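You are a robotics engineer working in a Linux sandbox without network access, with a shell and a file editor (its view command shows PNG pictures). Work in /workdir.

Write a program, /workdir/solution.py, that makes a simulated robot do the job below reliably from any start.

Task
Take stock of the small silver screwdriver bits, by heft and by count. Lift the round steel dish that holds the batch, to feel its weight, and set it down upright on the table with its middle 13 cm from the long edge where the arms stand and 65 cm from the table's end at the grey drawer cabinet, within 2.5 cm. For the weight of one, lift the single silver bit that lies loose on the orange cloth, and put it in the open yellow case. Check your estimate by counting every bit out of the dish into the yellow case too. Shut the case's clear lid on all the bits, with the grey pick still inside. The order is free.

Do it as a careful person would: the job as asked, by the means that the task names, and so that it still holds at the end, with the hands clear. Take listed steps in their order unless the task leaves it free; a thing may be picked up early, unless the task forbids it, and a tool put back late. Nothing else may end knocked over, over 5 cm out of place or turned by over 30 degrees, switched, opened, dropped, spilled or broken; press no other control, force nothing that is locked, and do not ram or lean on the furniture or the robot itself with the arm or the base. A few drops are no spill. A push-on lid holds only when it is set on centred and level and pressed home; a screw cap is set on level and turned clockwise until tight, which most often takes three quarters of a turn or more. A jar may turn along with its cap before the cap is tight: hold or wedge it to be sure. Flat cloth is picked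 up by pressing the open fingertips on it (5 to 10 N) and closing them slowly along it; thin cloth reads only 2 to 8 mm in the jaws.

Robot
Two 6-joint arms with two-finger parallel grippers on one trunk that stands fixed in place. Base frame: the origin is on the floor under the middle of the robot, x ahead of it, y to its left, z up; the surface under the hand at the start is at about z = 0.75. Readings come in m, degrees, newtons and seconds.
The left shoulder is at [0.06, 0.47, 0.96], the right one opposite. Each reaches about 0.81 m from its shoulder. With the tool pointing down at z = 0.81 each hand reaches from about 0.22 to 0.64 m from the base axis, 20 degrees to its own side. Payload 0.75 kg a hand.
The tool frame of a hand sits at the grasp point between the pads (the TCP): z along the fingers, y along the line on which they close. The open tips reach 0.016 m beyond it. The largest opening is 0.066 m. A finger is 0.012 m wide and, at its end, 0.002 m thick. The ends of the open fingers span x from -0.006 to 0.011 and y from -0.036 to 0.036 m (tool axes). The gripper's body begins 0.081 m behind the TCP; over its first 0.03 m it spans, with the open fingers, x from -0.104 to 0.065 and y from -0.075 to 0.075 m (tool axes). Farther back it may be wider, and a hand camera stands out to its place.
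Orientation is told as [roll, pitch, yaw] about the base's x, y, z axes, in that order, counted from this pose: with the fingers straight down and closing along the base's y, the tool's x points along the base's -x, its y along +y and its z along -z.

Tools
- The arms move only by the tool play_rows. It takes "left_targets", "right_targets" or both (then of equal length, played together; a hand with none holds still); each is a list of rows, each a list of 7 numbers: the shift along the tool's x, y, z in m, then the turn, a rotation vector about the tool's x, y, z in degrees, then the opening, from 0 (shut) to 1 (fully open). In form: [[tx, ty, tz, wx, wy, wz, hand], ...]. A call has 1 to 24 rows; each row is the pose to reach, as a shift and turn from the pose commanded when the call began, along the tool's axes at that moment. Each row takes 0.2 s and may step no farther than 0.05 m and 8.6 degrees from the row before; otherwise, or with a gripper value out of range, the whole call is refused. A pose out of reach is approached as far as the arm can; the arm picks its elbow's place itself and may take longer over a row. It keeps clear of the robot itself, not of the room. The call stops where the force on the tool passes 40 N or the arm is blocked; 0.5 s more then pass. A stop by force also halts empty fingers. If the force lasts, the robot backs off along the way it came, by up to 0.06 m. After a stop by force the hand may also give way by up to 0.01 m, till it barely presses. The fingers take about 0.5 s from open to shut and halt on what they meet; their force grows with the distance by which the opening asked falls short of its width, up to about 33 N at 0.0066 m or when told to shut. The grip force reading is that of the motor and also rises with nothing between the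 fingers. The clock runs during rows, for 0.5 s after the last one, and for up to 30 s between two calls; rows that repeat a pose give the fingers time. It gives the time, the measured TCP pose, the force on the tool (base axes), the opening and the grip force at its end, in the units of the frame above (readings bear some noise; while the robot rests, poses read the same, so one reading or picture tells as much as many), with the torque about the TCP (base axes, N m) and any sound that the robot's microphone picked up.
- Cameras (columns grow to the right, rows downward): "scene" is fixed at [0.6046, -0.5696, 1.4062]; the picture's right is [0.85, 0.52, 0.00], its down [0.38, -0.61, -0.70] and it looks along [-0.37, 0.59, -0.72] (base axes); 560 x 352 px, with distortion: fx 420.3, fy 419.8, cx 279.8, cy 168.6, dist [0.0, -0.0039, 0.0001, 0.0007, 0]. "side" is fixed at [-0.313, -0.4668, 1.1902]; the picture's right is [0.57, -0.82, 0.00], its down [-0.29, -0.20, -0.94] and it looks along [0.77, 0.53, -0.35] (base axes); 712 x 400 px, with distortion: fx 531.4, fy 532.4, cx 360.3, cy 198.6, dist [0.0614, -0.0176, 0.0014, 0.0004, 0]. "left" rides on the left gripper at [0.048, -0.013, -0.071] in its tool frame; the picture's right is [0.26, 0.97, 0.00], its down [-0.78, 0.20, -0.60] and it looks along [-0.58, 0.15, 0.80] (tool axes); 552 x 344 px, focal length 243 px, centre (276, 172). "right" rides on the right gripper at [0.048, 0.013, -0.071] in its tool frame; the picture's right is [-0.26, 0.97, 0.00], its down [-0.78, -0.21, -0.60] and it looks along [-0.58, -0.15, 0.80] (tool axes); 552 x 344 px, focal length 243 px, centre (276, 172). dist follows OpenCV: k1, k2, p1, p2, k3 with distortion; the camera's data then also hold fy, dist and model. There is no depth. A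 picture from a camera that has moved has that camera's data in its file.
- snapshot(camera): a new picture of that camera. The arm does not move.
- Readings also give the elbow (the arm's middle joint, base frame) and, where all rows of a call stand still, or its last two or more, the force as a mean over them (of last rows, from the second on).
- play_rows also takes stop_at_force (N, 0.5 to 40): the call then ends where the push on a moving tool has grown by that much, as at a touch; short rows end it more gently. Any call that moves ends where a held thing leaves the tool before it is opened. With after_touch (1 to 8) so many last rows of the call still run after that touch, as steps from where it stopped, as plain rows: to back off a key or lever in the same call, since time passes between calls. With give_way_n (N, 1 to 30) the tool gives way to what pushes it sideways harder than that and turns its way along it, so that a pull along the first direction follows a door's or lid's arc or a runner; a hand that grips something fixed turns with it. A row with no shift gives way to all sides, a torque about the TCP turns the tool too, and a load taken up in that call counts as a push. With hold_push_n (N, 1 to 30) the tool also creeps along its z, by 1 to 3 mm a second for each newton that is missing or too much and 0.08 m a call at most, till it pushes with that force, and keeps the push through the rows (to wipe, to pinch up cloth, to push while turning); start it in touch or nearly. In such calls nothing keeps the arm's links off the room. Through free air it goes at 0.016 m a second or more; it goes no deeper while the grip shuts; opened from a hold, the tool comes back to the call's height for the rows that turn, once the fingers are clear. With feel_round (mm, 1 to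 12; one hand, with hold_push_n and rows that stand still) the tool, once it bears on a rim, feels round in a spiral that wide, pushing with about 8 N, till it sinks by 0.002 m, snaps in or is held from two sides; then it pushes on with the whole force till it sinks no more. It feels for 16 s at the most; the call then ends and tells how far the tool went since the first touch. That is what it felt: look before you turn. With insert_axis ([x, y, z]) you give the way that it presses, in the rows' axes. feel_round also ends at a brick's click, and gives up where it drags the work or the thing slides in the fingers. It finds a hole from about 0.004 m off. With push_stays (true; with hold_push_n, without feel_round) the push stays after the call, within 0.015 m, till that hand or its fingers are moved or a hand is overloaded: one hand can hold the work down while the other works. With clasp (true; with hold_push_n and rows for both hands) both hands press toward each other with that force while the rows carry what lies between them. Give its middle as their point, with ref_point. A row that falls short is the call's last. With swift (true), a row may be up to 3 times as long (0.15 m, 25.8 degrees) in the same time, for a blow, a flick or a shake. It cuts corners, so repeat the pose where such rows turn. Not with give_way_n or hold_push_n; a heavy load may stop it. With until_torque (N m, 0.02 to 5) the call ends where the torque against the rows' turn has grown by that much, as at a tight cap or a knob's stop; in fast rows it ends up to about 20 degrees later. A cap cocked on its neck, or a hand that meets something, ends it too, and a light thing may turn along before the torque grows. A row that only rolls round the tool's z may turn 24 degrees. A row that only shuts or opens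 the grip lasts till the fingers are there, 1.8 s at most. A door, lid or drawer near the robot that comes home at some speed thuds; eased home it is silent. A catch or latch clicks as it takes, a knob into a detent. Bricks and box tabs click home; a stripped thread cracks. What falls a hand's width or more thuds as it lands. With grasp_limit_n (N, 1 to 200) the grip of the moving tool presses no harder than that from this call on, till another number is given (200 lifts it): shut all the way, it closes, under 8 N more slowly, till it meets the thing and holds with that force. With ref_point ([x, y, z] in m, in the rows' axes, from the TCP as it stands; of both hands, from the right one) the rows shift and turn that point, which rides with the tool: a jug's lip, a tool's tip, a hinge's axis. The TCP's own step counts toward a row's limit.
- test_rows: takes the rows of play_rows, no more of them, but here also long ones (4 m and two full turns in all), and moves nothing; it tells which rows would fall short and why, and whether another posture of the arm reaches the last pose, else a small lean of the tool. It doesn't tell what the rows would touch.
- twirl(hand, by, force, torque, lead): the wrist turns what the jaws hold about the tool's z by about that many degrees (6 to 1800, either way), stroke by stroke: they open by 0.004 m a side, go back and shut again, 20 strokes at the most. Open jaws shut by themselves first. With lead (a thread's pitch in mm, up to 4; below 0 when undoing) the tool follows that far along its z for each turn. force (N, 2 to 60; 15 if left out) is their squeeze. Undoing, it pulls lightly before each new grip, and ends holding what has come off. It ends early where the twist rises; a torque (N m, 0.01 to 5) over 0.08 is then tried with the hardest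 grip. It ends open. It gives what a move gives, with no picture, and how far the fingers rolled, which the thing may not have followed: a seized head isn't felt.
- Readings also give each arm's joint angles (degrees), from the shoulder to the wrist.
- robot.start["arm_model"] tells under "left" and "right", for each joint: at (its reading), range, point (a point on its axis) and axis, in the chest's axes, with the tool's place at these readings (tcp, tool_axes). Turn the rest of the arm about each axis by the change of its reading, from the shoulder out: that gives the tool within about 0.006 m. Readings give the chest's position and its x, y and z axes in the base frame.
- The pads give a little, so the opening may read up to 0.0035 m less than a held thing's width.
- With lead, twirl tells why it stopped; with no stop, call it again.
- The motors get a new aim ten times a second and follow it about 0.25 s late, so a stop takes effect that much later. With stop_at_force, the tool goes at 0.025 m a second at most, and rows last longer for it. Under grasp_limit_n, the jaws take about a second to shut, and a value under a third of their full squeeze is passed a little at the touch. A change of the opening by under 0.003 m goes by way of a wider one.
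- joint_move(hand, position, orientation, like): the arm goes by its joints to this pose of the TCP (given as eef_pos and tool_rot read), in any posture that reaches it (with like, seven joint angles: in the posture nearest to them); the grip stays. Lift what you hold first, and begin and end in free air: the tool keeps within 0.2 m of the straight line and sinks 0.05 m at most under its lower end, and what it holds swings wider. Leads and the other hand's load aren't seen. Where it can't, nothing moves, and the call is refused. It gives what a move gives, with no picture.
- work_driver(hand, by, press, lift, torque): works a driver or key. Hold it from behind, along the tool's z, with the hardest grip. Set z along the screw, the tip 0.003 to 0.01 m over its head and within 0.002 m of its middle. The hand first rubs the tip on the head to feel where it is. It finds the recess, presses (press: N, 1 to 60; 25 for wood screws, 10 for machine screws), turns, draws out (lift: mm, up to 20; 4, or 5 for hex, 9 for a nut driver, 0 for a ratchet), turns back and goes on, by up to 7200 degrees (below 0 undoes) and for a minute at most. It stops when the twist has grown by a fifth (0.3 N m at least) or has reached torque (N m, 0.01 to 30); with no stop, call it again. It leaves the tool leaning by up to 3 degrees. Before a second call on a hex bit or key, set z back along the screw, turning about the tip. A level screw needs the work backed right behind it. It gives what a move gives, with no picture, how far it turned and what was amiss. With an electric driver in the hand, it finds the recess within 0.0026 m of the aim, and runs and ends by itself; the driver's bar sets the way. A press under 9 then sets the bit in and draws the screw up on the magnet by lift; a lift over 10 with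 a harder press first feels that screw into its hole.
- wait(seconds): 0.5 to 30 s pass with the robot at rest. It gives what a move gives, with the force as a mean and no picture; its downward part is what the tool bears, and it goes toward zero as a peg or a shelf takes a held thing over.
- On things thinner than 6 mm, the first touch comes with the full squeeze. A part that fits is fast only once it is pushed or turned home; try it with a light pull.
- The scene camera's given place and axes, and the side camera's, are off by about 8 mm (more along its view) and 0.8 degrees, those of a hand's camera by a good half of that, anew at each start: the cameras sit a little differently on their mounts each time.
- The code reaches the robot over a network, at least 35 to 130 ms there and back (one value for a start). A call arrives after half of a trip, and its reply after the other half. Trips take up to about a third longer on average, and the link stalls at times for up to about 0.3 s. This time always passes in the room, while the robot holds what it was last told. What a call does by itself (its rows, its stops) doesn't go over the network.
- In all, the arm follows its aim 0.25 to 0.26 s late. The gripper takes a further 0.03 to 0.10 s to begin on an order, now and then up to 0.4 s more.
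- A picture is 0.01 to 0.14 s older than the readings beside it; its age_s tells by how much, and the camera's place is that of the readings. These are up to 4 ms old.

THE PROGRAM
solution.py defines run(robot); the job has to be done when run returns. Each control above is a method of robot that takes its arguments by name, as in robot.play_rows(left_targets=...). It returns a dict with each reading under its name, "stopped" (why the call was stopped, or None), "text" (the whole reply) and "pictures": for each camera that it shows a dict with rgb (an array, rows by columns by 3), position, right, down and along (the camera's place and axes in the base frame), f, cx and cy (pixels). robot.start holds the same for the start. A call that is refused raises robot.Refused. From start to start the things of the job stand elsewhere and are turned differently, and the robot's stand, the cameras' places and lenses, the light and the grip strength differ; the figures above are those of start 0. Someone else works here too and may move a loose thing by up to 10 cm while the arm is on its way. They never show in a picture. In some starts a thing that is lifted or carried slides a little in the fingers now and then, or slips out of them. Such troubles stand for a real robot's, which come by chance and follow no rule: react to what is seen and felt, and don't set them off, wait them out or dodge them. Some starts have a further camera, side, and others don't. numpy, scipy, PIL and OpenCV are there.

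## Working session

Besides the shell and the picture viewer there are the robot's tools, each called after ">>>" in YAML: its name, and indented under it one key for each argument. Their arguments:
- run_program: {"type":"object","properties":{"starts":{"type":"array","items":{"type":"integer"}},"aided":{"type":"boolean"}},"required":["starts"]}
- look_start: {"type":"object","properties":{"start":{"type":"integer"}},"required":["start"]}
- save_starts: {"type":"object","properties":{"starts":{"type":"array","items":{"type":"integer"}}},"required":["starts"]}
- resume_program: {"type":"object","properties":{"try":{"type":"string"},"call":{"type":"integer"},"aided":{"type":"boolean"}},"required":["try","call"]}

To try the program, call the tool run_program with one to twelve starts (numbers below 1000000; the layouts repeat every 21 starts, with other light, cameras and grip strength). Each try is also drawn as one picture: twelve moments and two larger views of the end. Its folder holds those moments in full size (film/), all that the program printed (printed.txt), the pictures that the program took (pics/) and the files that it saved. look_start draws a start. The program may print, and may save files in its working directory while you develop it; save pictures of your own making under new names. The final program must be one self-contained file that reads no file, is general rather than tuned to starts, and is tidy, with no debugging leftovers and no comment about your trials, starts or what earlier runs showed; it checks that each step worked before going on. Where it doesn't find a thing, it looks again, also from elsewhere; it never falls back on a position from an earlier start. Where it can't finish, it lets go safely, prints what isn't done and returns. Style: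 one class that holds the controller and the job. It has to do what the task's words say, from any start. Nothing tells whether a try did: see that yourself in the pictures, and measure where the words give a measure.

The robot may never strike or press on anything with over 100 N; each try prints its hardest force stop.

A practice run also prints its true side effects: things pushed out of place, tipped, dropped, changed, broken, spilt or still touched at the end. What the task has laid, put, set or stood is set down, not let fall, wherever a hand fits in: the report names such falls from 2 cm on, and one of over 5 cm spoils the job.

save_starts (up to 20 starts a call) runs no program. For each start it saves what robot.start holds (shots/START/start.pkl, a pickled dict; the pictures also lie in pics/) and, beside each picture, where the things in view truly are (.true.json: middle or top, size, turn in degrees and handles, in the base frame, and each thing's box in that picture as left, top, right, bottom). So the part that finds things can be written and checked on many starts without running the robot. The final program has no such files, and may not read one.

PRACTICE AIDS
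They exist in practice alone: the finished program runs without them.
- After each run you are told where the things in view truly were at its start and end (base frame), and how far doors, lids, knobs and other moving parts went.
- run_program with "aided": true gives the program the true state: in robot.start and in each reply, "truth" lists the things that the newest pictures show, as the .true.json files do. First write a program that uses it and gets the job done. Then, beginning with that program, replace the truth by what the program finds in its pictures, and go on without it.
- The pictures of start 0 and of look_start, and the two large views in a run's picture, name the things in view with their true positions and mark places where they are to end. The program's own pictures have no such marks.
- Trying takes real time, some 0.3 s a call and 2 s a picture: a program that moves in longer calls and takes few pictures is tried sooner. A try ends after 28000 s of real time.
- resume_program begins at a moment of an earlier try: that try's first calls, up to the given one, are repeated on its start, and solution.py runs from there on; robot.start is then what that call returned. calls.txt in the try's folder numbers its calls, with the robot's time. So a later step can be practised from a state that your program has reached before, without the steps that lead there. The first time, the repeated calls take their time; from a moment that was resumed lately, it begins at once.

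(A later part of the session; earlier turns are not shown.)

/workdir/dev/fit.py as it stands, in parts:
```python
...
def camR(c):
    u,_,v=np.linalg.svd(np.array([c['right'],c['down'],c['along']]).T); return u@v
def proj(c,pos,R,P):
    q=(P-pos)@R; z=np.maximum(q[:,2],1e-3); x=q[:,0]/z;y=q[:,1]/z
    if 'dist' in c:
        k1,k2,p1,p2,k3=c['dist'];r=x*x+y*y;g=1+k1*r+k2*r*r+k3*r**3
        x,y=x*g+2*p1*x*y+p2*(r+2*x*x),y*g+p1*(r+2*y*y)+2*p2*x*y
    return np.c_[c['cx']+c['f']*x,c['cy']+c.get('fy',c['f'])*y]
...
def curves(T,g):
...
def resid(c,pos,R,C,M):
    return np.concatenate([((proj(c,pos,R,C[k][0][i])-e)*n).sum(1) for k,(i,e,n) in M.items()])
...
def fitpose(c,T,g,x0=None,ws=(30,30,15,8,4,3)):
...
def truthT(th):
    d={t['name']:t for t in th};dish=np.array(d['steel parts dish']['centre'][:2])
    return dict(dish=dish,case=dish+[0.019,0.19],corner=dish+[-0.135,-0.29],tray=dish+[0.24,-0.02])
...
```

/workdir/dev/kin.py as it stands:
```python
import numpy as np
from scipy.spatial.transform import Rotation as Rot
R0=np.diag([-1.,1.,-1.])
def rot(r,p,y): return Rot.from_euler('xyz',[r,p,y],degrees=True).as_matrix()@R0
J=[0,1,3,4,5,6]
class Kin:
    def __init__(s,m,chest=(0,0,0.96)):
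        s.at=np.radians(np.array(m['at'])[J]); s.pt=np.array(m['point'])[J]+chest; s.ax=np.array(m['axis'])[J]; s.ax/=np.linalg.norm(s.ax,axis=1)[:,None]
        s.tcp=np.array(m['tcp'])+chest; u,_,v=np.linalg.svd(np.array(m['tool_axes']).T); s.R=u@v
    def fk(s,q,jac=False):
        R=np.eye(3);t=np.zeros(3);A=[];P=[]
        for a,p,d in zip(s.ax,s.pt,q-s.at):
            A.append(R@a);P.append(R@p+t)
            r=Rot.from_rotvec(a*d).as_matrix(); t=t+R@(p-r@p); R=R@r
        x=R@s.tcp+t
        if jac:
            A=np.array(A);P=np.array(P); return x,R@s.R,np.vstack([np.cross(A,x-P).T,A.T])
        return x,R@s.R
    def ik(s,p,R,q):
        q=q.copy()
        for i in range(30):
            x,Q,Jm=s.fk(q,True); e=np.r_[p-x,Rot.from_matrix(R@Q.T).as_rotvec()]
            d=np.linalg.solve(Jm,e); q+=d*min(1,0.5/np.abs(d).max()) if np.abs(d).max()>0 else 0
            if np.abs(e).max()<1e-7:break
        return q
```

```bash
cd /workdir; cat > dev/an2.py <<'E'
import sys;sys.path.insert(0,'dev')
from kin import *
import pickle
import matplotlib
E
python3 -c "import matplotlib" ; cat > dev/an2.py <<'E'
import sys;sys.path.insert(0,'dev')
from kin import *
import pickle
np.set_printoptions(suppress=True,linewidth=200,precision=2,formatter={'float':lambda v:'%6.2f'%v})
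for s in (1,2,3,4,8,14):
  L=pickle.load(open(f'runs/004_start{s}/log.pkl','rb'))
  for h in('right','left'):
    K=Kin(L[0]['arm_model'][h]);qp=None;cp=None;rows=[]
    for r in L:
        if 'taken' in r: continue
        q=np.radians(np.array(r[h+'_joint angles'])[J])
        qm=K.ik(np.array(r[h+'_eef_pos']),rot(*r[h+'_tool_rot']),q)
        qc=K.ik(*r['cmd'][h],q)
        if qp is not None and np.abs(qc-cp).max()>1e-5:
            rows.append((r['tag'],np.degrees(qm-qp),np.degrees(qm-qc)))
            if s==1 and h=='right' and r['tag']=='step': print(((np.array(r[h+'_eef_pos'])-r['cmd'][h][0])*1000),np.degrees(qc-cp),np.degrees(qm-qp),np.degrees(qm-qc))
        qp=qm;cp=qc
    D=np.array([r[1] for r in rows]);E=np.array([r[2] for r in rows]);big=np.array([r[0]!='step' for r in rows])
    print(s,h,'big  ',' | '.join('%5.2f(%.2f) %5.2f(%.2f)'%(E[big&(D[:,j]>.8),j].mean(),E[big&(D[:,j]>.8),j].std(),E[big&(D[:,j]<-.8),j].mean(),E[big&(D[:,j]<-.8),j].std()) for j in range(6)))
    print(s,h,'small',' | '.join('%5.2f(%.2f) %5.2f(%.2f)'%(E[~big&(D[:,j]>.2),j].mean(),E[~big&(D[:,j]>.2),j].std(),E[~big&(D[:,j]<-.2),j].mean(),E[~big&(D[:,j]<-.2),j].std()) for j in range(6)))
E
python3 dev/an2.py 2>/dev/null
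```

```text
[  0.12  -0.22   4.80] [  0.00   0.17   0.25   0.00  -0.42  -0.00] [  0.00   0.61  -0.66  -0.02   0.27   0.10] [ -0.02  -0.32  -0.32  -0.00   0.64  -0.22]
[ -0.18  -0.82   3.90] [  0.00   0.18   0.24   0.00  -0.42  -0.00] [  0.00   0.26   0.26  -0.02  -0.30   0.00] [ -0.02  -0.24  -0.29  -0.02   0.76  -0.22]
[  1.02   1.08   7.20] [  0.00   0.19   0.22   0.00  -0.41  -0.00] [ -0.01   0.05  -0.15  -0.00  -0.48  -0.01] [ -0.03  -0.38  -0.67  -0.02   0.69  -0.22]
[  1.62   1.78   7.80] [  0.00   0.19   0.21   0.00  -0.41  -0.00] [ -0.00   0.27  -0.06  -0.04  -0.35   0.00] [ -0.03  -0.29  -0.95  -0.06   0.75  -0.22]
[  1.62   1.68   4.60] [ -0.00  -0.19  -0.21  -0.00   0.41   0.00] [ -0.01  -0.01   0.07   0.00  -0.05  -0.01] [ -0.04  -0.12  -0.67  -0.06   0.29  -0.23]
[  1.02   1.08   1.60] [ -0.00  -0.19  -0.22  -0.00   0.41   0.00] [ -0.00   0.04  -0.08   0.07   0.31  -0.02] [ -0.04   0.11  -0.52   0.02   0.19  -0.24]
[  0.52  -0.32  -1.30] [ -0.00  -0.18  -0.24  -0.00   0.42   0.00] [ -0.02   0.02  -0.06  -0.03   0.49  -0.01] [ -0.06   0.31  -0.35  -0.02   0.26  -0.25]
[ -0.28  -1.52  -4.00] [ -0.00  -0.17  -0.25  -0.00   0.42   0.00] [  0.00  -0.07   0.09   0.02   0.35  -0.00] [ -0.05   0.41  -0.02   0.00   0.19  -0.26]
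[ -0.68  -2.02  -6.90] [ -0.00  -0.17  -0.26  -0.00   0.43   0.00] [  0.01   0.04  -0.09  -0.02   0.28   0.02] [ -0.04   0.62   0.15  -0.01   0.04  -0.24]
[ -0.48  -1.42  -6.10] [ -0.00  -0.16  -0.27  -0.00   0.43   0.00] [  0.01  -0.02  -0.69   0.00   0.71   0.01] [ -0.03   0.76  -0.28  -0.01   0.32  -0.23]
[ -0.38  -1.22  -6.90] [ -0.00  -0.16  -0.28  -0.00   0.44   0.00] [  0.00  -0.05  -0.33  -0.00   0.38   0.00] [ -0.02   0.86  -0.32  -0.01   0.27  -0.22]
[ -0.08  -1.02  -7.10] [ -0.00  -0.15  -0.29  -0.00   0.44   0.00] [  0.00   0.05  -0.64  -0.05   0.68   0.01] [ -0.02   1.07  -0.68  -0.06   0.50  -0.22]
[  0.02  -0.32  -4.30] [  0.00   0.15   0.29   0.00  -0.44  -0.00] [  0.02  -0.03   0.09   0.02  -0.29   0.02] [ -0.00   0.89  -0.87  -0.05   0.66  -0.20]
[  0.52   0.48  -1.20] [  0.00   0.16   0.28   0.00  -0.44  -0.00] [ -0.01   0.05  -0.11   0.02  -0.16  -0.01] [ -0.01   0.78  -1.27  -0.03   0.94  -0.20]
[  1.02   1.08   0.80] [  0.00   0.16   0.27   0.00  -0.43  -0.00] [ -0.01  -0.10   0.39  -0.02  -0.65  -0.00] [ -0.02   0.51  -1.14  -0.05   0.72  -0.21]
[  1.02   1.18   1.50] [  0.00   0.17   0.26   0.00  -0.43  -0.00] [ -0.01   0.06   0.34   0.05  -0.48  -0.02] [ -0.03   0.40  -1.06  -0.00   0.66  -0.23]
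[ -0.78   1.08   2.10] [ -0.26   0.48  -0.93  -0.00   0.45  -0.26] [ -0.10  -0.02  -0.08  -0.04  -0.04   0.01] [  0.13  -0.10  -0.21  -0.04   0.18   0.04]
[ -0.58   1.78   4.30] [ -0.26   0.49  -0.96  -0.00   0.46  -0.26] [ -0.25   0.36  -1.11   0.02   0.53  -0.15] [  0.15  -0.24  -0.37  -0.02   0.25   0.15]
[ -1.08   1.98   4.30] [ -0.26   0.51  -0.99  -0.00   0.48  -0.26] [ -0.19   0.59  -1.14  -0.05   0.64  -0.18] [  0.22  -0.16  -0.52  -0.07   0.40   0.23]
[ -1.08   1.88   4.20] [ -0.26   0.53  -1.03  -0.00   0.50  -0.25] [ -0.26   0.51  -0.97   0.00   0.46  -0.26] [  0.21  -0.18  -0.46  -0.07   0.36   0.22]
[  1.42   0.98   2.80] [  0.26  -0.53   1.03   0.00  -0.50   0.25] [ -0.03   0.04   0.18   0.07   0.05  -0.04] [ -0.07   0.39  -1.30  -0.00   0.91  -0.07]
[  1.62  -0.52  -2.80] [  0.26  -0.51   0.99   0.00  -0.48   0.26] [  0.16   0.05   0.98  -0.00  -0.45   0.06] [ -0.16   0.96  -1.31  -0.00   0.94  -0.26]
[  1.42  -1.12  -7.60] [  0.26  -0.49   0.96   0.00  -0.46   0.26] [  0.24  -0.03   0.99   0.02  -0.60   0.13] [ -0.19   1.42  -1.28   0.02   0.80  -0.39]
[  1.12  -2.72 -13.60] [  0.26  -0.48   0.93   0.00  -0.45   0.26] [  0.20   0.04   1.11   0.01  -0.56   0.29] [ -0.24   1.93  -1.10   0.02   0.69  -0.36]
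[  0.12  -3.42 -11.50] [  0.15   0.82  -1.59  -0.00   0.77   0.15] [  0.23   0.03  -0.48  -0.07   0.17   0.14] [ -0.17   1.15   0.01  -0.04   0.09  -0.37]
[  0.82  -1.32  -1.90] [  0.15   0.86  -1.66  -0.00   0.81   0.15] [  0.20  -0.07  -1.73  -0.02   0.86   0.21] [ -0.11   0.22  -0.05  -0.07   0.15  -0.30]
[  1.72   0.28   3.80] [  0.15   0.90  -1.75  -0.00   0.85   0.15] [  0.14   0.44  -1.96   0.04   0.85   0.13] [ -0.13  -0.24  -0.26  -0.02   0.15  -0.32]
[  1.52  -0.02   4.00] [  0.15   0.95  -1.86  -0.00   0.90   0.15] [  0.17   0.93  -1.85  -0.05   1.00   0.17] [ -0.11  -0.26  -0.25  -0.07   0.25  -0.30]
[  0.32   1.18  -0.90] [ -0.15  -0.95   1.86   0.00  -0.90  -0.15] [  0.01   0.18   0.60   0.01  -0.19   0.01] [  0.05   0.87  -1.52  -0.06   0.96  -0.14]
[ -1.88   0.28 -10.30] [ -0.15  -0.90   1.75   0.00  -0.85  -0.15] [ -0.02   0.06   1.70   0.03  -0.82   0.08] [  0.19   1.83  -1.57  -0.03   0.99   0.09]
[ -2.48  -2.32 -19.50] [ -0.15  -0.86   1.66   0.00  -0.81  -0.15] [ -0.24  -0.08   1.95   0.03  -0.93  -0.16] [  0.10   2.62  -1.28  -0.00   0.86   0.08]
[ -3.38  -2.12 -19.40] [ -0.15  -0.82   1.59   0.00  -0.77  -0.15] [ -0.05  -1.09   2.11  -0.04  -1.16  -0.04] [  0.20   2.35  -0.76  -0.04   0.47   0.19]
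1 right big   -0.17(0.11) -0.01(0.24) | -0.54(0.41)  1.45(0.41) | -0.50(0.39)  0.11(0.71) | -0.13(0.19)  0.56(0.27) | -0.13(0.13)  0.34(0.63) | -0.48(0.25)  0.01(0.42)
1 right small -0.18(0.05)  0.15(0.05) | -0.24(0.05)  2.35(0.00) | -1.13(0.36) -0.32(0.19) |   nan(nan)   nan(nan) |  0.28(0.15)  0.75(0.13) | -0.33(0.03)  0.22(0.00)
1 left big   -1.39(0.32) -1.18(0.75) | -10.40(8.27) -1.93(1.75) |  6.71(4.64) 19.55(18.52) | -2.33(1.48) -0.62(0.35) | -9.11(9.04) -3.31(2.02) | -1.28(0.23) -1.92(2.77)
1 left small -1.75(0.03) -1.48(0.06) | -5.54(0.05) -3.19(0.01) |  8.24(0.23)  9.47(0.19) |   nan(nan)   nan(nan) | -4.48(0.21) -3.95(0.18) | -1.46(0.06) -1.13(0.07)
2 right big   -0.06(0.13)  0.08(0.44) | -0.89(0.30)  1.32(0.46) | -0.39(0.34)  1.13(0.17) | -0.38(0.39)  0.11(0.42) | -0.38(0.21) -0.14(0.52) | -0.30(0.26)  0.09(0.70)
2 right small -0.03(0.04)  0.29(0.01) | -0.33(0.25)  2.04(0.00) | -0.56(0.32) -0.03(0.73) |   nan(nan)   nan(nan) |  0.15(0.41)  0.42(0.32) | -0.14(0.02)  0.16(0.00)
2 left big   -1.22(0.32) -0.88(0.71) | -8.93(8.47) -1.60(1.29) |  6.78(3.97) 19.19(20.16) | -2.14(1.59) -0.53(0.22) | -10.31(10.98) -2.69(1.63) | -1.03(0.48) -1.71(3.00)
2 left small -1.59(0.03) -1.23(0.11) | -4.85(0.10) -2.39(0.00) |  6.31(0.18)  7.64(0.17) |   nan(nan)   nan(nan) | -3.62(0.11) -3.07(0.11) | -1.23(0.02) -0.81(0.15)
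3 right big   -0.18(0.15)  0.33(0.23) | -0.59(0.16)  1.19(0.51) | -0.44(0.24)  0.52(0.10) | -0.45(0.18) -0.22(0.49) | -0.28(0.21)  0.26(0.19) | -0.10(0.42)  0.56(0.18)
3 right small -0.07(0.01)  0.35(0.01) | -0.35(0.09)   nan(nan) | -0.45(0.11)  0.49(0.27) |   nan(nan)   nan(nan) | -0.14(0.07)  0.25(0.10) |  0.44(0.01)  0.83(0.04)
3 left big   -1.11(0.16) -0.89(0.41) | -4.07(2.36) -3.00(2.81) |  7.34(4.40)  8.28(5.75) | -0.72(0.40) -0.29(0.02) | -4.15(2.91) -3.50(2.08) | -0.98(0.43) -0.75(0.45)
3 left small -1.28(0.01) -1.05(0.03) | -6.64(0.28) -3.63(0.01) |  9.89(0.46) 11.26(0.49) |   nan(nan)   nan(nan) | -5.63(0.23) -4.89(0.21) | -0.87(0.05) -0.67(0.05)
4 right big   -0.23(0.02)  0.15(0.12) | -0.69(0.31)  1.32(0.40) | -0.64(0.33)  0.50(0.61) | -0.14(0.22)  0.57(0.31) | -0.34(0.39)  0.30(0.43) | -0.47(0.23)  0.04(0.25)
4 right small -0.17(0.00)  0.25(0.03) | -0.34(0.07)  1.93(0.00) | -0.80(0.21) -0.08(0.24) |   nan(nan) -0.07(0.00) |  0.18(0.19)  0.40(0.14) | -0.36(0.00)  0.04(0.00)
4 left big   -0.04(0.57)  0.56(0.80) | -1.04(1.73)  0.52(0.89) |  1.25(1.53)  1.62(4.30) | -2.39(2.15) -2.84(2.06) | -1.25(3.27) -0.93(1.98) |  0.90(1.52)  0.51(1.27)
4 left small  1.17(0.03)  1.50(0.03) | -2.11(0.11) -0.03(0.09) |  3.51(0.08)  4.40(0.10) |   nan(nan)   nan(nan) | -5.36(0.10) -4.91(0.06) |  3.76(0.03)  4.00(0.11)
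8 right big   -0.21(0.03)  0.08(0.16) | -0.62(0.17)  1.43(0.44) | -0.47(0.13)  0.19(0.19) | -0.14(0.49)  0.41(0.14) | -0.15(0.23)  0.15(0.26) | -0.45(0.09)  0.13(0.18)
8 right small -0.17(0.02)  0.23(0.03) | -0.43(0.10)  2.18(0.00) | -0.85(0.23)  0.09(0.19) |   nan(nan)   nan(nan) | -0.08(0.11)  0.43(0.11) | -0.32(0.07)  0.07(0.02)
8 left big    0.27(0.72)  0.90(1.03) | -1.07(1.21)  0.91(0.99) |  0.41(1.66)  2.11(2.58) | -2.82(2.21) -3.38(2.40) | -2.13(2.67) -0.52(2.00) |  1.52(2.25)  0.86(1.79)
8 left small  1.65(0.07)  1.95(0.04) | -0.96(0.03)  0.89(0.11) |  2.18(0.10)  3.11(0.24) |   nan(nan)   nan(nan) | -4.65(0.20) -4.26(0.23) |  4.75(0.07)  5.00(0.02)
14 right big   -0.08(0.04)  0.12(0.14) | -0.32(0.17)  1.43(0.44) | -0.66(0.18)  0.38(0.39) | -0.51(0.15) -0.24(0.45) | -0.17(0.18)  0.52(0.28) |  0.04(0.32)  0.40(0.34)
14 right small -0.19(0.02)  0.06(0.08) | -0.13(0.05)   nan(nan) | -0.63(0.08)  0.35(0.09) |   nan(nan)   nan(nan) | -0.02(0.06)  0.57(0.09) | -0.16(0.04)  0.16(0.05)
14 left big   -0.99(0.15) -0.69(0.42) | -12.26(10.65) -2.75(2.38) |  6.65(3.92) 20.48(19.08) | -2.44(1.48) -0.46(0.09) | -8.88(8.35) -3.32(1.75) | -1.11(0.12) -1.74(3.06)
14 left small -1.19(0.00) -0.87(0.01) | -5.82(0.18) -2.61(0.03) |  8.18(0.60)  9.58(0.48) |   nan(nan)   nan(nan) | -4.69(0.17) -3.91(0.29) | -1.08(0.04) -0.72(0.04)Traceback (most recent call last):
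  File "<string>", line 1, in <module>
    import matplotlib
ModuleNotFoundError: No module named 'matplotlib'
```

```bash
cd /workdir; grep -v -E "^snap|^step" runs/004_start1/moves.txt | cut -c1-210; grep -v -E "^snap|^step" runs/004_start4/moves.txt | grep left | cut -c1-210; python3 - <<'E'
import pickle
L=pickle.load(open('runs/004_start1/log.pkl','rb'))
for r in L:
    if r['tag'] in('left0',) and 'taken' not in r: print(r['text'])
for a,b in zip(L,L[1:]):
    if b['tag']=='wait': print(a['right_eef_pos'],b['right_eef_pos'],a['left_eef_pos'],b['left_eef_pos'])
E
```

```text
 left t 2.2 cmd [0.3  0.36 1.  ] err [ 2.3 -2.5 -1.6] rot [0.0, 0.5, 0.2] F [11.2, -5.7, 3.2] gap 0.0659 0.0 None [] 2.2s
right0 right t 3.5 cmd [ 0.3295 -0.055   0.97  ] err [-0.3 -1.8  4.7] rot [0.2, 14.5, 0.4] F [-15.1, -18.4, -6.2] gap 0.0659 0.0 None [] 1.0s
right1 right t 5.2 cmd [0.3554 0.0175 0.87  ] err [ 0.9 -0.7  4.1] rot [-0.1, 0.4, -0.1] F [-14.1, -24.5, -0.9] gap 0.0659 0.1 None [] 1.5s
right2 right t 7.4 cmd [0.3623 0.0133 0.84  ] err [0.7 2.4 9.4] rot [0.0, -0.6, 44.6] F [3.5, 4.4, 5.9] gap 0.0659 0.1 None [] 1.9s
right3 right t 9.6 cmd [0.3181 0.0382 0.86  ] err [  1.6  -3.4 -10.6] rot [0.4, 1.0, 89.6] F [-5.4, -11.3, -4.5] gap 0.0329 0.1 None [] 1.7s
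right4 right t 11.4 cmd [ 0.3595 -0.055   0.93  ] err [  1.3   1.9 -14.2] rot [0.4, 0.9, 90.1] F [14.7, 20.4, -1.2] gap 0.0659 0.0 None [] 1.6s
right5 right t 14.8 cmd [ 0.37 -0.15  0.86] err [ -1.2   0.  -10.3] rot [-1.1, 1.3, 0.6] F [13.9, 14.8, -3.6] gap 0.0659 0.0 None [] 3.0s
right6 right t 18.1 cmd [ 0.38 -0.18  0.86] err [-2.4  0.3 -9.5] rot [1.3, 0.8, 89.9] F [13.4, 13.1, -4.6] gap 0.0659 0.0 None [] 3.0s
right7 right t 19.5 cmd [ 0.38 -0.2   0.88] err [-1.1  0.6  4.5] rot [19.4, -0.4, 89.9] F [-14.1, -10.3, 0.0] gap 0.0659 0.1 None [] 1.3s
right8 right t 21.5 cmd [ 0.38 -0.27  0.9 ] err [-1.8  2.7 -7.5] rot [1.2, 0.7, 60.5] F [14.1, 9.4, -2.3] gap 0.017 0.1 None [] 1.8s
right9 right t 24.3 cmd [0.3483 0.0217 0.84  ] err [-0.3 -0.8  4.5] rot [0.2, -0.1, 0.3] F [-14.7, -24.8, -0.2] gap 0.0659 0.1 None [] 2.3s
 right t 58.3 cmd [ 0.3  -0.36  1.  ] err [ 2.2  0.3 -3.9] rot [0.4, 0.4, 0.2] F [12.4, 6.3, 0.2] gap 0.0659 0.0 None [] 3.4s
left0 left t 61.9 cmd [ 0.3203 -0.0371  0.97  ] err [ 1.3 29.7  3.3] rot [0.1, 13.4, 0.0] F [-8.4, 13.2, -1.8] gap 0.0659 0.2 None [] 3.9s
left1 left t 63.8 cmd [0.369 0.04  0.87 ] err [ -1.8  26.3 -10.5] rot [1.4, -0.1, 0.1] F [15.4, -20.4, -2.9] gap 0.0659 0.0 None [] 1.7s
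left2 left t 66.0 cmd [0.379 0.04  0.84 ] err [ 0.4 28.1  9.3] rot [0.8, -0.9, -44.7] F [-7.5, 8.7, 3.3] gap 0.0659 0.1 None [] 2.1s
left3 left t 68.2 cmd [0.319 0.04  0.86 ] err [ 1.6 31.  -8.6] rot [0.3, 1.3, -89.6] F [12.7, -17.5, -2.9] gap 0.0329 0.2 None [] 1.9s
left4 left t 69.8 cmd [ 0.3424 -0.0251  0.93  ] err [-0.  30.5  5.6] rot [1.5, -0.2, -90.0] F [-12.4, 23.7, -5.0] gap 0.0659 0.0 None [] 1.4s
left5 left t 73.2 cmd [ 0.3149 -0.0398  0.86  ] err [ 2.4 27.2 10.5] rot [-0.6, -1.7, -0.4] F [2.7, -4.4, 5.5] gap 0.0659 0.0 None [] 2.8s
left6 left t 76.6 cmd [ 0.3318 -0.031   0.86  ] err [-0.5 27.8  5.9] rot [1.5, -0.1, -89.8] F [-10.6, 19.0, -1.5] gap 0.0659 0.1 None [] 2.8s
left7 left t 78.0 cmd [ 0.339 -0.027  0.88 ] err [ 1.2 28.2  5.9] rot [-18.1, 0.0, -89.9] F [-19.0, 24.5, -2.9] gap 0.0659 0.0 None [] 1.1s
left8 left t 80.2 cmd [0.37 0.17 0.9 ] err [-0.1 25.3 -6.5] rot [-0.2, 0.5, -90.1] F [12.6, -12.9, 0.2] gap 0.0163 0.0 None [] 1.9s
left9 left t 83.6 cmd [0.359 0.04  0.84 ] err [ 2.5 30.9  6.4] rot [0.0, -1.3, -0.3] F [-11.9, 17.7, -0.9] gap 0.0659 0.1 None [] 2.8s
 left t 2.0 cmd [0.3  0.36 1.  ] err [ 3.1 -2.4 -0.6] rot [-0.1, 0.3, -0.1] F [10.4, -6.5, 1.4] gap 0.066 0.0 None [] 2.1s
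left0 left t 55.9 cmd [ 0.3295 -0.005   0.97  ] err [1.5 4.9 0.7] rot [0.3, 14.4, 0.4] F [-7.1, 12.0, -2.3] gap 0.066 0.0 None [] 4.3s
left1 left t 57.7 cmd [0.369 0.09  0.87 ] err [ -2.8   3.5 -10.3] rot [1.4, 1.1, -0.1] F [11.6, -14.4, -2.7] gap 0.066 0.0 None [] 1.9s
left2 left t 59.8 cmd [0.379 0.09  0.84 ] err [-0.8  4.3  4.2] rot [0.3, -0.1, -44.7] F [-8.6, 8.7, 3.5] gap 0.066 0.2 None [] 1.8s
left3 left t 61.8 cmd [0.319 0.09  0.86 ] err [  2.7   6.2 -10.5] rot [-0.4, 1.2, -89.6] F [10.9, -14.3, -2.9] gap 0.0329 0.1 None [] 2.0s
left4 left t 63.4 cmd [ 0.3595 -0.005   0.93  ] err [1.  6.1 1.6] rot [0.5, 0.0, -90.1] F [-12.3, 20.4, -4.0] gap 0.066 0.0 None [] 2.0s
left5 left t 66.6 cmd [ 0.3323 -0.0307  0.86  ] err [3.2 4.2 4.7] rot [0.1, -0.7, -0.1] F [-1.1, 2.1, 4.4] gap 0.066 0.1 None [] 3.5s
left6 left t 69.8 cmd [ 0.3506 -0.0204  0.86  ] err [-1.4  3.4 -0.6] rot [0.4, 0.2, -89.9] F [-12.0, 17.9, -1.4] gap 0.066 0.0 None [] 3.2s
left7 left t 71.0 cmd [ 0.3587 -0.0154  0.88  ] err [-2.7  3.4 -5.1] rot [-14.6, 0.4, -90.3] F [-12.0, 14.3, -0.4] gap 0.066 0.1 None [] 1.2s
left8 left t 73.4 cmd [0.37 0.22 0.9 ] err [ -4.3   0.5 -10.7] rot [3.8, 0.7, -90.1] F [9.8, -10.0, -3.2] gap 0.017 0.1 None [] 2.4s
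left9 left t 76.8 cmd [0.359 0.09  0.84 ] err [ 2.6  5.6 -1.6] rot [0.2, -5.1, -0.2] F [-7.9, 11.1, 1.5] gap 0.0657 0.0 None [] 3.8s
time_s: 61.9
left_eef_pos: [0.3216, -0.0074, 0.9733]
left_tool_rot: [0.1, 13.4, 0.0]
left_wrist_force: [-8.4, 13.2, -1.8]
left_wrist_torque: [-0.29, -0.25, 0.07]
left_finger_gap: 0.0659
left_gripper_force: 0.2
left_joint angles: [57.2, 56.3, 0.0, 16.1, 12.3, 114.6, 61.6]
left_elbow: [0.2129, 0.2319, 1.077]
left hand out of reach, approached as far as the arm can: row 14 (row 14: the arm is stretched; short by 0.029 m and 1.0 degrees)
right_eef_pos: [0.3011, -0.3613, 0.9959]
right_tool_rot: [0.3, 0.5, 0.0]
right_wrist_force: [10.5, 5.6, 0.2]
right_wrist_torque: [0.08, -0.4, -0.03]
right_finger_gap: 0.0659
right_gripper_force: 0.0
right_joint angles: [23.9, -16.1, 0.0, 119.4, 0.6, 77.1, 23.7]
right_elbow: [0.036, -0.481, 1.2648]
left joints allow a turn about the tool's z of: [230.0, -110.0]
chest position: [0.0001, -0.0001, 0.96]
chest axes: [[1.0, 0.0, 0.0], [0.0, 1.0, 0.0], [0.0, 0.0, 1.0]]
[0.3449, 0.0196, 0.8206] [0.345, 0.0193, 0.8209] [0.3004, 0.3599, 0.9988] [0.3004, 0.3599, 0.9988]
[0.2994, -0.3624, 0.9981] [0.2994, -0.3624, 0.9982] [0.3592, 0.072, 0.8402] [0.3596, 0.0716, 0.8405]
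```

```bash
cd /workdir; cat > dev/an3.py <<'E'
import sys;sys.path.insert(0,'dev')
from fit import *
import pickle
np.set_printoptions(suppress=True,linewidth=200,precision=2,formatter={'float':lambda v:'%6.2f'%v})
g=np.array([36.3,65.6,12,761,1.8,75.1,792.3,-9,-10,70,100,768])*1e-3
out={}
for s in (1,2,3,4,8,14):
  L=pickle.load(open(f'runs/004_start{s}/log.pkl','rb'));T=truthT(L[0]['truth'])
  for h in('right','left'):
    V=[r for r in L if 'taken' in r and h in r['pictures']]
    best=None
    for x0 in [np.zeros(6)]+[np.r_[0,0,0,a,b,0] for a in(-3,3) for b in(-3,3)]:
        a=fitpose(V[0]['pictures'][h],T,g,x0);sc=(np.abs(a[3])<0.7).sum()
        if best is None or sc>best[0]:best=(sc,a[0])
    x=best[1]
    for r in V:
        cand=[fitpose(r['pictures'][h],T,g,x,ws) for ws in((30,20,12,8,4,3),(12,8,4,3))]
        a=max(cand,key=lambda a:(np.abs(a[3])<0.7).sum())
        good=(np.abs(a[3])<0.7).sum()
        print(s,r['tag'],a[0],good,len(a[3]))
        out[s,r['tag']]=dict(x=a[0],pose=a[1],M=a[2],good=good,r={k:v for k,v in r.items() if k!='pictures'},c={k:v for k,v in r['pictures'][h].items() if k!='rgb'},T=T,model=L[0]['arm_model'][h])
pickle.dump(out,open('dev/poses.pkl','wb'))
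E
time python3 dev/an3.py | paste - - 
```

```text
1 right0 [  6.15  -3.18  -1.03  -0.78   1.76   4.09] 232 245	1 right1 [  4.88  -4.63  -1.21  -1.63   1.38   3.72] 115 126
1 right2 [  4.66  -4.91  -0.74  -1.36   1.78   3.87] 101 101	1 right3 [  3.76  -5.34  -0.08  -1.73   2.26   3.70] 59 60
1 right4 [  5.16  -4.01  -0.29  -1.46   2.83   3.77] 156 162	1 right5 [  4.85  -3.90  -0.61  -0.81   1.99   3.57] 145 170
1 right6 [  3.28  -3.22  -0.03  -1.12   3.24   3.45] 124 173	1 right7 [  3.37  -1.93   2.63   0.51   3.15   3.99] 155 209
1 right8 [  4.54   0.66   2.69  -1.29   2.85   4.23] 67 69	1 right9 [  6.37  -3.82  -1.16  -1.93   1.67   3.56] 91 96
1 left0 [ -2.34   7.52  -4.47   1.80  -0.28  -1.88] 158 181	1 left1 [ -0.28   8.42  -3.06   1.20  -0.11  -2.13] 75 82
1 left2 [  2.61   8.27  -3.07   1.60  -0.58  -1.91] 111 121	1 left3 [  8.54   7.23  -0.50   1.32   0.22  -2.14] 91 106
1 left4 [  7.28   7.86  -1.35   1.24  -0.29  -1.80] 193 239	1 left5 [  0.16   8.42  -2.45   1.41  -0.30  -2.24] 97 120
1 left6 [  6.94   7.62  -1.42   1.23  -0.35  -1.81] 155 180	1 left7 [  7.22   7.99  -1.93   0.66  -0.14  -1.94] 144 159
1 left8 [  7.98   6.58   3.79   1.64   0.37  -2.12] 86 118	1 left9 [ -0.23   8.92  -3.44   1.25  -0.16  -2.31] 71 79
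2 right0 [  4.07   1.97   1.01  -1.21   2.14  -5.31] 237 252	2 right1 [  3.72   1.96  -0.13  -0.06   2.01  -5.77] 130 144
2 right2 [  0.31   0.46  -0.51   0.02   1.94  -5.74] 96 96	2 right3 [ -1.82  -2.68  -1.09  -0.28   1.64  -5.81] 59 60
2 right4 [ -2.59  -1.29  -2.60  -0.13   1.53  -5.89] 150 152	2 right5 [  2.31   1.82  -0.35   0.30   1.73  -6.36] 146 178
2 right6 [ -3.39  -0.70  -0.79  -0.26   1.59  -6.48] 134 166	2 right7 [ -4.88   0.73   1.96  -1.66   1.26  -5.74] 154 173
2 right8 [ -3.03   0.31  -2.67   0.79   1.56  -6.24] 66 70	2 right9 [  2.22  14.78  -4.63  -3.60   0.78  -7.22] 70 106
2 left0 [  4.40  11.58  -3.62   2.58  -1.20  -1.33] 150 170	2 left1 [  2.31  18.21  -4.39   0.35  -2.49  -3.63] 70 89
2 left2 [ 10.57   4.56  -0.11   2.60  -1.24  -2.84] 123 141	2 left3 [ 10.92  -2.29   2.26   2.42  -1.22  -3.07] 104 115
2 left4 [ 10.07  -0.61   2.37   2.24  -1.66  -1.86] 184 225	2 left5 [  6.48  15.07   2.66   1.17  -0.96  -2.94] 104 110
2 left6 [  9.77  -1.71   1.79   2.17  -1.75  -2.32] 171 183	2 left7 [  8.84  -1.21  -1.47   2.15  -1.32  -2.40] 133 152
2 left8 [ 12.78  -1.75   4.96   3.08  -0.68  -3.32] 91 120	2 left9 [  5.85  10.47  -1.84   2.42  -1.17  -3.35] 73 74
3 right0 [  8.14  -2.57   2.63   4.11   2.47  -1.81] 208 225	3 right1 [  8.75  -2.99   3.74   3.26   2.65  -2.13] 113 114
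3 right2 [  5.79   0.10   1.10   4.04   2.74  -2.27] 89 101	3 right3 [ -1.84  -2.89  -2.45   4.73   2.97  -1.66] 44 55
3 right4 [ -0.28   3.51  -1.62   4.10   3.40  -2.19] 154 158	3 right5 [  7.96  -1.93   2.78   3.90   1.54  -3.46] 140 162
3 right6 [ -2.35   3.60  -1.75   4.13   1.83  -3.43] 126 181	3 right7 [ -2.43   4.61  -1.01   4.99   1.27  -3.23] 171 223
3 right8 [  1.56   3.50  -2.98   5.11   0.61  -3.01] 76 79	3 right9 [  2.40  -4.51  -6.07   2.99  -0.88  -2.40] 72 92
3 left0 [-14.45  18.15 -23.19   2.49  -4.13  -0.54] 82 115	3 left1 [  1.72   2.41  -0.82   4.03  -1.85  -2.66] 65 67
3 left2 [  4.15   4.48  -3.92   2.99  -3.04  -2.99] 123 138	3 left3 [-26.90  49.98 -22.24  -4.49 -11.10   0.27] 33 65
3 left4 [  5.56  -0.46   1.61   3.14  -3.21  -2.02] 203 216	3 left5 [ -0.57  17.21   3.74   0.93  -1.84  -4.81] 52 87
3 left6 [  5.75  -0.44   1.87   3.11  -3.21  -2.65] 175 191	3 left7 [  5.07  -0.85  -0.42   3.41  -2.90  -2.21] 135 147
3 left8 [  6.48  -6.77   5.74   4.42  -2.41  -2.93] 73 107	3 left9 [  5.26  -6.93   5.74   6.81   0.46  -1.80] 58 67
4 right0 [ -0.46   4.50   0.56  -0.62  -0.08  -0.39] 228 251	4 right1 [ -1.98   3.39   0.90  -0.23  -0.12  -0.58] 150 191
4 right2 [ -3.41   4.06   1.42  -0.60  -0.21  -0.56] 118 118	4 right3 [ -4.70   2.52   0.18  -0.52  -0.55  -0.36] 56 56
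4 right4 [ -3.95   2.55   1.00  -0.20  -0.44  -0.35] 153 169	4 right5 [ -1.67   3.10   2.10  -0.03  -0.22  -0.40] 150 175
4 right6 [ -3.65   2.88   3.28  -0.55  -0.39  -0.63] 128 170	4 right7 [ -0.99   2.66   4.85  -0.76  -0.46  -0.06] 164 219
4 right8 [ -3.79   1.14   1.80   0.44  -0.55  -0.59] 67 78	4 right9 [ -2.29   3.01   0.42  -0.37  -0.29  -0.49] 96 128
4 left0 [ -1.72   5.10  -9.90   3.09   0.48   0.52] 179 182	4 left1 [  0.68   2.98  -3.17   1.85   0.15  -0.15] 85 92
4 left2 [  2.04   1.81  -2.35   2.32  -0.06  -0.15] 119 132	4 left3 [  3.19   0.79  -0.63   2.35  -0.27  -0.24] 100 108
4 left4 [  2.69   2.27  -1.50   2.08  -0.49   0.28] 165 207	4 left5 [  0.63   4.31  -3.03   1.57  -0.15   0.15] 112 112
4 left6 [  1.73   1.19  -2.26   2.00  -0.73   0.15] 126 148	4 left7 [ -1.14   3.68  -7.00   3.29  -0.07  -0.04] 114 136
4 left8 [  0.21   0.05  -1.30   2.32  -0.30   0.15] 64 107	4 left9 [ 13.95 -15.32   8.08   5.34   5.30   2.76] 65 84
8 right0 [ -7.09  10.42 -10.76  -0.52  -4.97  -1.61] 166 203	8 right1 [ -7.39   9.55  -7.37   0.82  -4.49  -0.81] 91 104
8 right2 [ -8.26  10.95  -7.70   1.23  -4.42  -0.04] 106 107	8 right3 [-11.74  11.84  -7.10   1.84  -4.21  -0.26] 53 55
8 right4 [ -8.90  13.53  -6.21   1.04  -4.27  -0.45] 119 128	8 right5 [ -6.68   6.79  -6.93   0.44  -4.92   0.92] 125 138
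8 right6 [ -7.57  12.63  -3.45   0.17  -4.40   0.98] 109 130	8 right7 [ -9.18  10.99  -4.64  -1.79  -5.01   0.11] 147 169
8 right8 [ -2.32   6.40  -6.46   0.58  -4.46   1.18] 52 64	8 right9 [ -8.09   9.01  -7.34   0.92  -4.51  -0.29] 72 79
8 left0 [  7.89   4.39   7.18  -1.36   1.98  -0.17] 121 137	8 left1 [  4.18   3.46   6.96  -1.69   1.54   0.56] 82 89
8 left2 [  2.47   0.96   5.37  -1.39   1.61   1.02] 114 129	8 left3 [  1.22   0.57   5.48  -1.01   2.16   0.87] 97 114
8 left4 [  2.18   2.48   5.35  -1.23   2.20   0.04] 136 169	8 left5 [  3.56   4.03   7.53  -1.29   1.42   0.19] 94 115
8 left6 [  0.77   2.19   4.03  -1.52   2.10   0.41] 66 74	8 left7 [  2.64   2.59   5.27  -1.70   2.05  -0.06] 78 92
8 left8 [ -8.53  -0.52  -0.77  -1.73   0.97   2.04] 81 117	8 left9 [  4.82   2.42   7.59  -1.23   1.98   0.81] 73 74
14 right0 [ -0.44   0.13   5.14  -2.75  -0.34   3.38] 218 231	14 right1 [ -3.89  -1.84   2.76  -3.16  -0.97   3.43] 135 145
14 right2 [ -0.84  -7.17   5.57  -3.10  -0.76   3.70] 86 87	14 right3 [  3.55  -9.17   7.08  -3.15  -1.13   3.68] 62 63
14 right4 [  4.13  -6.33   8.04  -3.41  -0.42   3.57] 156 165	14 right5 [ -4.58  -3.39   6.13  -2.49   0.15   4.03] 136 166
14 right6 [  2.46  -6.91  11.04  -3.43   0.25   3.96] 126 151	14 right7 [  4.75  -5.67  12.33  -2.72   0.59   3.96] 138 185
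14 right8 [  0.24  -5.37  10.57  -3.11   1.00   4.31] 59 61	14 right9 [ -2.31  -2.02   3.50  -3.16  -0.45   3.48] 99 103
14 left0 [ -5.18  12.01   5.41  -1.57   1.05  -1.59] 114 148	14 left1 [  0.36   5.58   7.72  -0.71   3.01  -0.21] 68 69
14 left2 [-12.54  12.87  -9.03  -2.74  -3.19   0.40] 61 118	14 left3 [  2.48   9.08   5.04  -0.46   2.20   0.13] 105 122
14 left4 [  2.69  10.64   3.29  -0.87   2.05  -0.51] 191 214	14 left5 [ -0.54   7.48   8.18  -0.62   2.79  -0.73] 76 83
14 left6 [  1.94  10.02   3.35  -0.75   1.90  -0.03] 181 201	14 left7 [  4.91  10.53   4.02  -1.45   1.79  -0.76] 134 150
14 left8 [  2.62   8.75   7.30  -0.65   1.99   0.24] 91 125	14 left9 [  0.01   5.37   7.37  -0.64   2.79  -0.08] 69 70
real	0m37.058s
user	0m35.467s
sys	0m0.674s
```

```bash
cd /workdir; cat > dev/an4.py <<'E'
import sys;sys.path.insert(0,'dev')
from fit import *
from kin import *
import pickle
np.set_printoptions(suppress=True,linewidth=200,precision=2,formatter={'float':lambda v:'%6.2f'%v})
g=np.array([36.3,65.6,12,761,1.8,75.1,792.3,-9,-10,70,100,768])*1e-3
D=pickle.load(open('dev/poses.pkl','rb'))
bad={(2,'right9'),(2,'left1'),(2,'left5'),(3,'right9'),(3,'left0'),(3,'left3'),(3,'left5'),(3,'left9'),(3,'left1'),(3,'right3'),(4,'left9'),(8,'left8'),(14,'left2'),(14,'left0'),(4,'left0'),(2,'left0')}
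rows={}
for (s,tag),d in D.items():
    if (s,tag) in bad: continue
    h=tag[:-1];K=Kin(d['model']);r=d['r'];q=np.radians(np.array(r[h+'_joint angles'])[J]);x,R,Jm=K.fk(q,True)
    c=d['c'];p0,Rr=np.array(c['position']),camR(c);C=curves(d['T'],g)
    f=lambda x:resid(c,p0+x[:3]*1e-3,Rot.from_rotvec(np.radians(x[3:])).as_matrix()@Rr,C,d['M'])
    r0=f(d['x']);ok=np.abs(r0)<1;A=np.array([(f(d['x']+1e-3*e)-r0)/1e-3 for e in np.eye(6)]).T[ok]
    cov=np.linalg.inv(A.T@A/1.0**2+np.eye(6)*1e-4)
    # design: camera pose error per unit joint offset (deg)
    Jc=np.vstack([(Jm[:3]+np.cross(Jm[3:].T,p0-x).T)*1000*np.pi/180,Jm[3:]])
    Mt=np.block([[R,np.zeros((3,3))],[np.zeros((3,3)),R]])
    # gravity torques
    Rj=np.eye(3);t=np.zeros(3);P=[]
    for a,p,dq in zip(K.ax,K.pt,q-K.at):
        P.append(Rj@p+t);rr=Rot.from_rotvec(a*dq).as_matrix();t=t+Rj@(p-rr@p);Rj=Rj@rr
    ms=[(1,(P[1]+P[2])/2,0.8),(2,(P[2]+P[4])/2,0.8),(5,P[4]+0.4*(x-P[4])+R[:,0]*-0.01,0.8)]
    tau=np.array([sum(np.cross(cm-P[j],[0,0,-9.8*m])@Jm[3:,j] for k,cm,m in ms if k>=j) for j in range(6)])
    qc=K.ik(*r['cmd'][h],q)
    rows.setdefault((s,h),[]).append(dict(y=d['x'],cov=cov,Jc=Jc,Mt=Mt,tau=tau,tag=tag,R=R,x=x,p0=p0))
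def fitm(flex,sj,verbose=False,sq=2.0):
    nll=0;res=[]
    for k,rs in rows.items():
        A=np.vstack([np.hstack([r['Jc'],r['Mt'],r['Jc']*r['tau'],np.eye(6)]) for r in rs]);y=np.concatenate([r['y'] for r in rs])
        pr=np.r_[np.ones(6)*sq,[3]*3,[.3]*3,flex,[base[0]]*3,[base[1]]*3]
        N=np.zeros((len(y),len(y)))
        for i,r in enumerate(rs):N[6*i:6*i+6,6*i:6*i+6]=r['cov']+r['Jc']@np.diag(np.array(sj)**2)@r['Jc'].T+np.diag([.3**2]*3+[.05**2]*3)
        S=A@np.diag(pr**2)@A.T+N;a=np.linalg.solve(S,y);th=pr**2*(A.T@a);nll+=.5*y@a+.5*np.linalg.slogdet(S)[1]
        e=(y-A@th).reshape(-1,6);res.append(e)
        if verbose:print(k,'q',th[:6],'m',th[6:12],'fl',th[12:18],'b',th[18:])
    res=np.vstack(res);return nll,np.median(np.abs(res),0)*1.48
from scipy.optimize import minimize
base=[1e-3,1e-3]
print(fitm([1e-3]*6,[.1]*6))
def obj(z):
    global base
    z=np.exp(z);base=z[12:14];return fitm(z[:6],z[6:12],sq=z[14:20])[0]
o=minimize(obj,np.log([.2]*6+[.1]*6+[1,.2]+[1.5]*6),method='L-BFGS-B',options=dict(maxiter=40));z=np.exp(o.x);print(z,o.fun)
base=z[12:14];print(fitm(z[:6],z[6:12],True,z[14:20]))
print(np.array([r['tau'] for r in rows[1,'right']]))
E
time python3 dev/an4.py
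```

```text
(np.float64(182.77089920003095), array([  0.89,   0.96,   1.02,   0.22,   0.19,   0.15]))
[  0.20   0.05   0.21   0.19   0.10   0.19   0.00   0.08   0.00   0.05   0.07   0.08   3.80   0.31   0.91   0.23   0.00   2.63   1.78   2.23] 47.42548015989211
(1, 'right') q [  0.13   0.04  -0.00   0.35   2.88  -3.30] m [ -1.50   3.71   0.31  -0.45  -0.45  -0.09] fl [  0.00   0.01   0.01   0.05  -0.01  -0.01] b [ 10.02  -0.68  -1.07   0.22   0.09   0.26]
(1, 'left') q [  0.08   0.17  -0.00  -0.91   1.76  -1.52] m [  3.82   2.31   0.24  -0.18  -0.31  -0.00] fl [  0.00   0.05  -0.28  -0.02  -0.01   0.00] b [  2.88   1.94  -1.78  -0.09   0.02  -0.13]
(2, 'right') q [ -0.41  -0.04   0.00   1.51   0.49   5.24] m [ -0.18  -0.68   1.28  -0.04   0.34   0.10] fl [  0.00   0.00   0.11   0.04  -0.02  -0.00] b [  2.67  -0.30   1.28  -0.04  -0.03   0.24]
(2, 'left') q [  0.68   0.13  -0.00  -2.76   1.94  -1.11] m [ -3.75   5.92   0.47  -0.02  -0.11  -0.02] fl [  0.00   0.01  -0.25  -0.03  -0.00  -0.00] b [  3.06   0.36  -1.76   0.10   0.23  -0.02]
(3, 'right') q [ -1.41  -0.03  -0.00   4.59  -0.53  -0.87] m [ -6.94  -0.01   1.02  -0.06  -0.53  -0.03] fl [  0.00  -0.00   0.05  -0.00   0.00  -0.00] b [ -0.60  -3.66   1.88   0.33   0.14  -0.17]
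(3, 'left') q [  1.88   0.17  -0.00  -4.58   2.11   0.06] m [ -0.20   5.30  -2.58   0.31  -0.37  -0.04] fl [  0.00   0.03  -0.18   0.04   0.00   0.00] b [  6.53  -0.42  -2.16  -0.18  -0.26   0.10]
(4, 'right') q [  0.21  -0.10  -0.00  -0.14  -0.22   0.89] m [ -0.45   1.00  -3.98   0.07   0.19   0.01] fl [  0.00   0.06  -0.02   0.06  -0.01  -0.01] b [ -1.35   0.50   1.28   0.01  -0.33   0.25]
(4, 'left') q [  0.22   0.12   0.00  -1.48   1.93   1.10] m [  0.03   2.41   4.58   0.12   0.37  -0.04] fl [  0.00   0.08  -0.40   0.03  -0.03   0.00] b [ -0.91   0.93   1.08   0.11  -0.04  -0.53]
(8, 'right') q [  1.50  -0.14   0.00  -3.73  -3.45   2.76] m [ -4.00  -1.29   0.10  -0.06  -0.27   0.05] fl [  0.00   0.04   0.16   0.11  -0.02  -0.00] b [ -9.49   1.68   1.00  -0.14  -0.22   0.46]
(8, 'left') q [ -0.61   0.02  -0.00   1.73   0.31  -0.51] m [ -2.00  -0.19  -4.36   0.28  -0.26   0.02] fl [  0.00  -0.00  -0.10   0.03   0.00   0.00] b [  0.01   3.34  -0.44  -0.21   0.37  -0.06]
(14, 'right') q [  0.58   0.20   0.00  -2.31   0.98  -1.90] m [  5.24   2.20  -5.39  -0.19   0.26  -0.04] fl [  0.00   0.05   0.20  -0.03   0.00   0.01] b [  5.86   2.97   6.98  -0.32  -0.43   0.10]
(14, 'left') q [ -0.65   0.03  -0.00   2.30   0.68  -1.22] m [  4.03   0.36  -4.73  -0.06   0.12   0.02] fl [  0.00   0.02  -0.17   0.08   0.00  -0.00] b [  1.12   5.66  -1.75  -0.22  -0.05  -0.02]
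(np.float64(47.42548015989211), array([  0.67,   0.62,   0.78,   0.22,   0.17,   0.12]))
[[  0.00   7.83   3.48  -0.07  -0.05   0.00]
 [  0.00   8.88   3.55   0.06   0.04  -0.00]
 [  0.00   8.94   3.57   0.02   0.08   0.00]
 [  0.00   8.94   3.55  -0.03   0.06   0.00]
 [  0.00   7.88   3.52  -0.04   0.05   0.00]
 [  0.00   6.83   3.09   0.05   0.04  -0.00]
 [  0.00   6.57   3.04  -0.05   0.04   0.00]
 [  0.00   6.94   3.10  -0.17  -0.14   0.03]
 [  0.00   5.49   3.12  -0.04   0.06   0.00]
 [  0.00   8.86   3.51   0.07   0.04   0.00]]
real	0m5.588s
user	0m8.746s
sys	0m0.098s
```

```bash
cd /workdir; cat > dev/an5.py <<'E'
import sys;sys.path.insert(0,'dev')
from fit import *
from kin import *
import pickle
L=pickle.load(open('runs/004_start4/log.pkl','rb'))
ims=[]
for tag in('right4','right8','left4','left3'):
    r=[r for r in L if 'taken' in r and r['tag']==tag][0];h=tag[:-1];c=r['pictures'][h]
    p,R=np.array(r[h+'_eef_pos']),rot(*r[h+'_tool_rot']);g=r[h+'_finger_gap']/2
    print(R.T@(c['position']-p),(R.T@camR(c)).T.round(4).tolist())
    im=((c['rgb'][:,:,::-1]/255.)**0.55*255).astype(np.uint8)
    im=cv2.resize(im[80:280,120:430],None,fx=2.6,fy=2.6,interpolation=cv2.INTER_CUBIC)
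    for sy in(-1,1):
        for x,col in((-0.006,(255,0,0)),(0.006,(0,255,0))):
            for z in(0.016,0.006,-0.004):
                u=(proj(c,c['position'],camR(c),(p+R@[x,sy*g,z])[None])[0]-[120,80])*2.6
                cv2.circle(im,tuple(u.round().astype(int).tolist()),2,col,-1)
    ims.append(im)
cv2.imwrite('view/a.png',np.vstack([np.hstack(ims[:2]),np.hstack(ims[2:])]))
E
python3 dev/an5.py
```

```text
[ 0.04778472  0.01269539 -0.07120329] [[-0.255, 0.9669, -0.001], [-0.7763, -0.2054, -0.5959], [-0.5764, -0.1512, 0.803]]
[ 0.04753153  0.01254077 -0.07037835] [[-0.257, 0.9664, 0.0018], [-0.7766, -0.2054, -0.5956], [-0.5752, -0.1545, 0.8033]]
[ 0.04717846 -0.01176667 -0.07060537] [[0.2554, 0.9668, 0.0012], [-0.7762, 0.2058, -0.596], [-0.5765, 0.1512, 0.803]]
[ 0.04777616 -0.01217127 -0.07073174] [[0.2552, 0.9669, 0.0007], [-0.7756, 0.2051, -0.5969], [-0.5773, 0.1518, 0.8023]]
```

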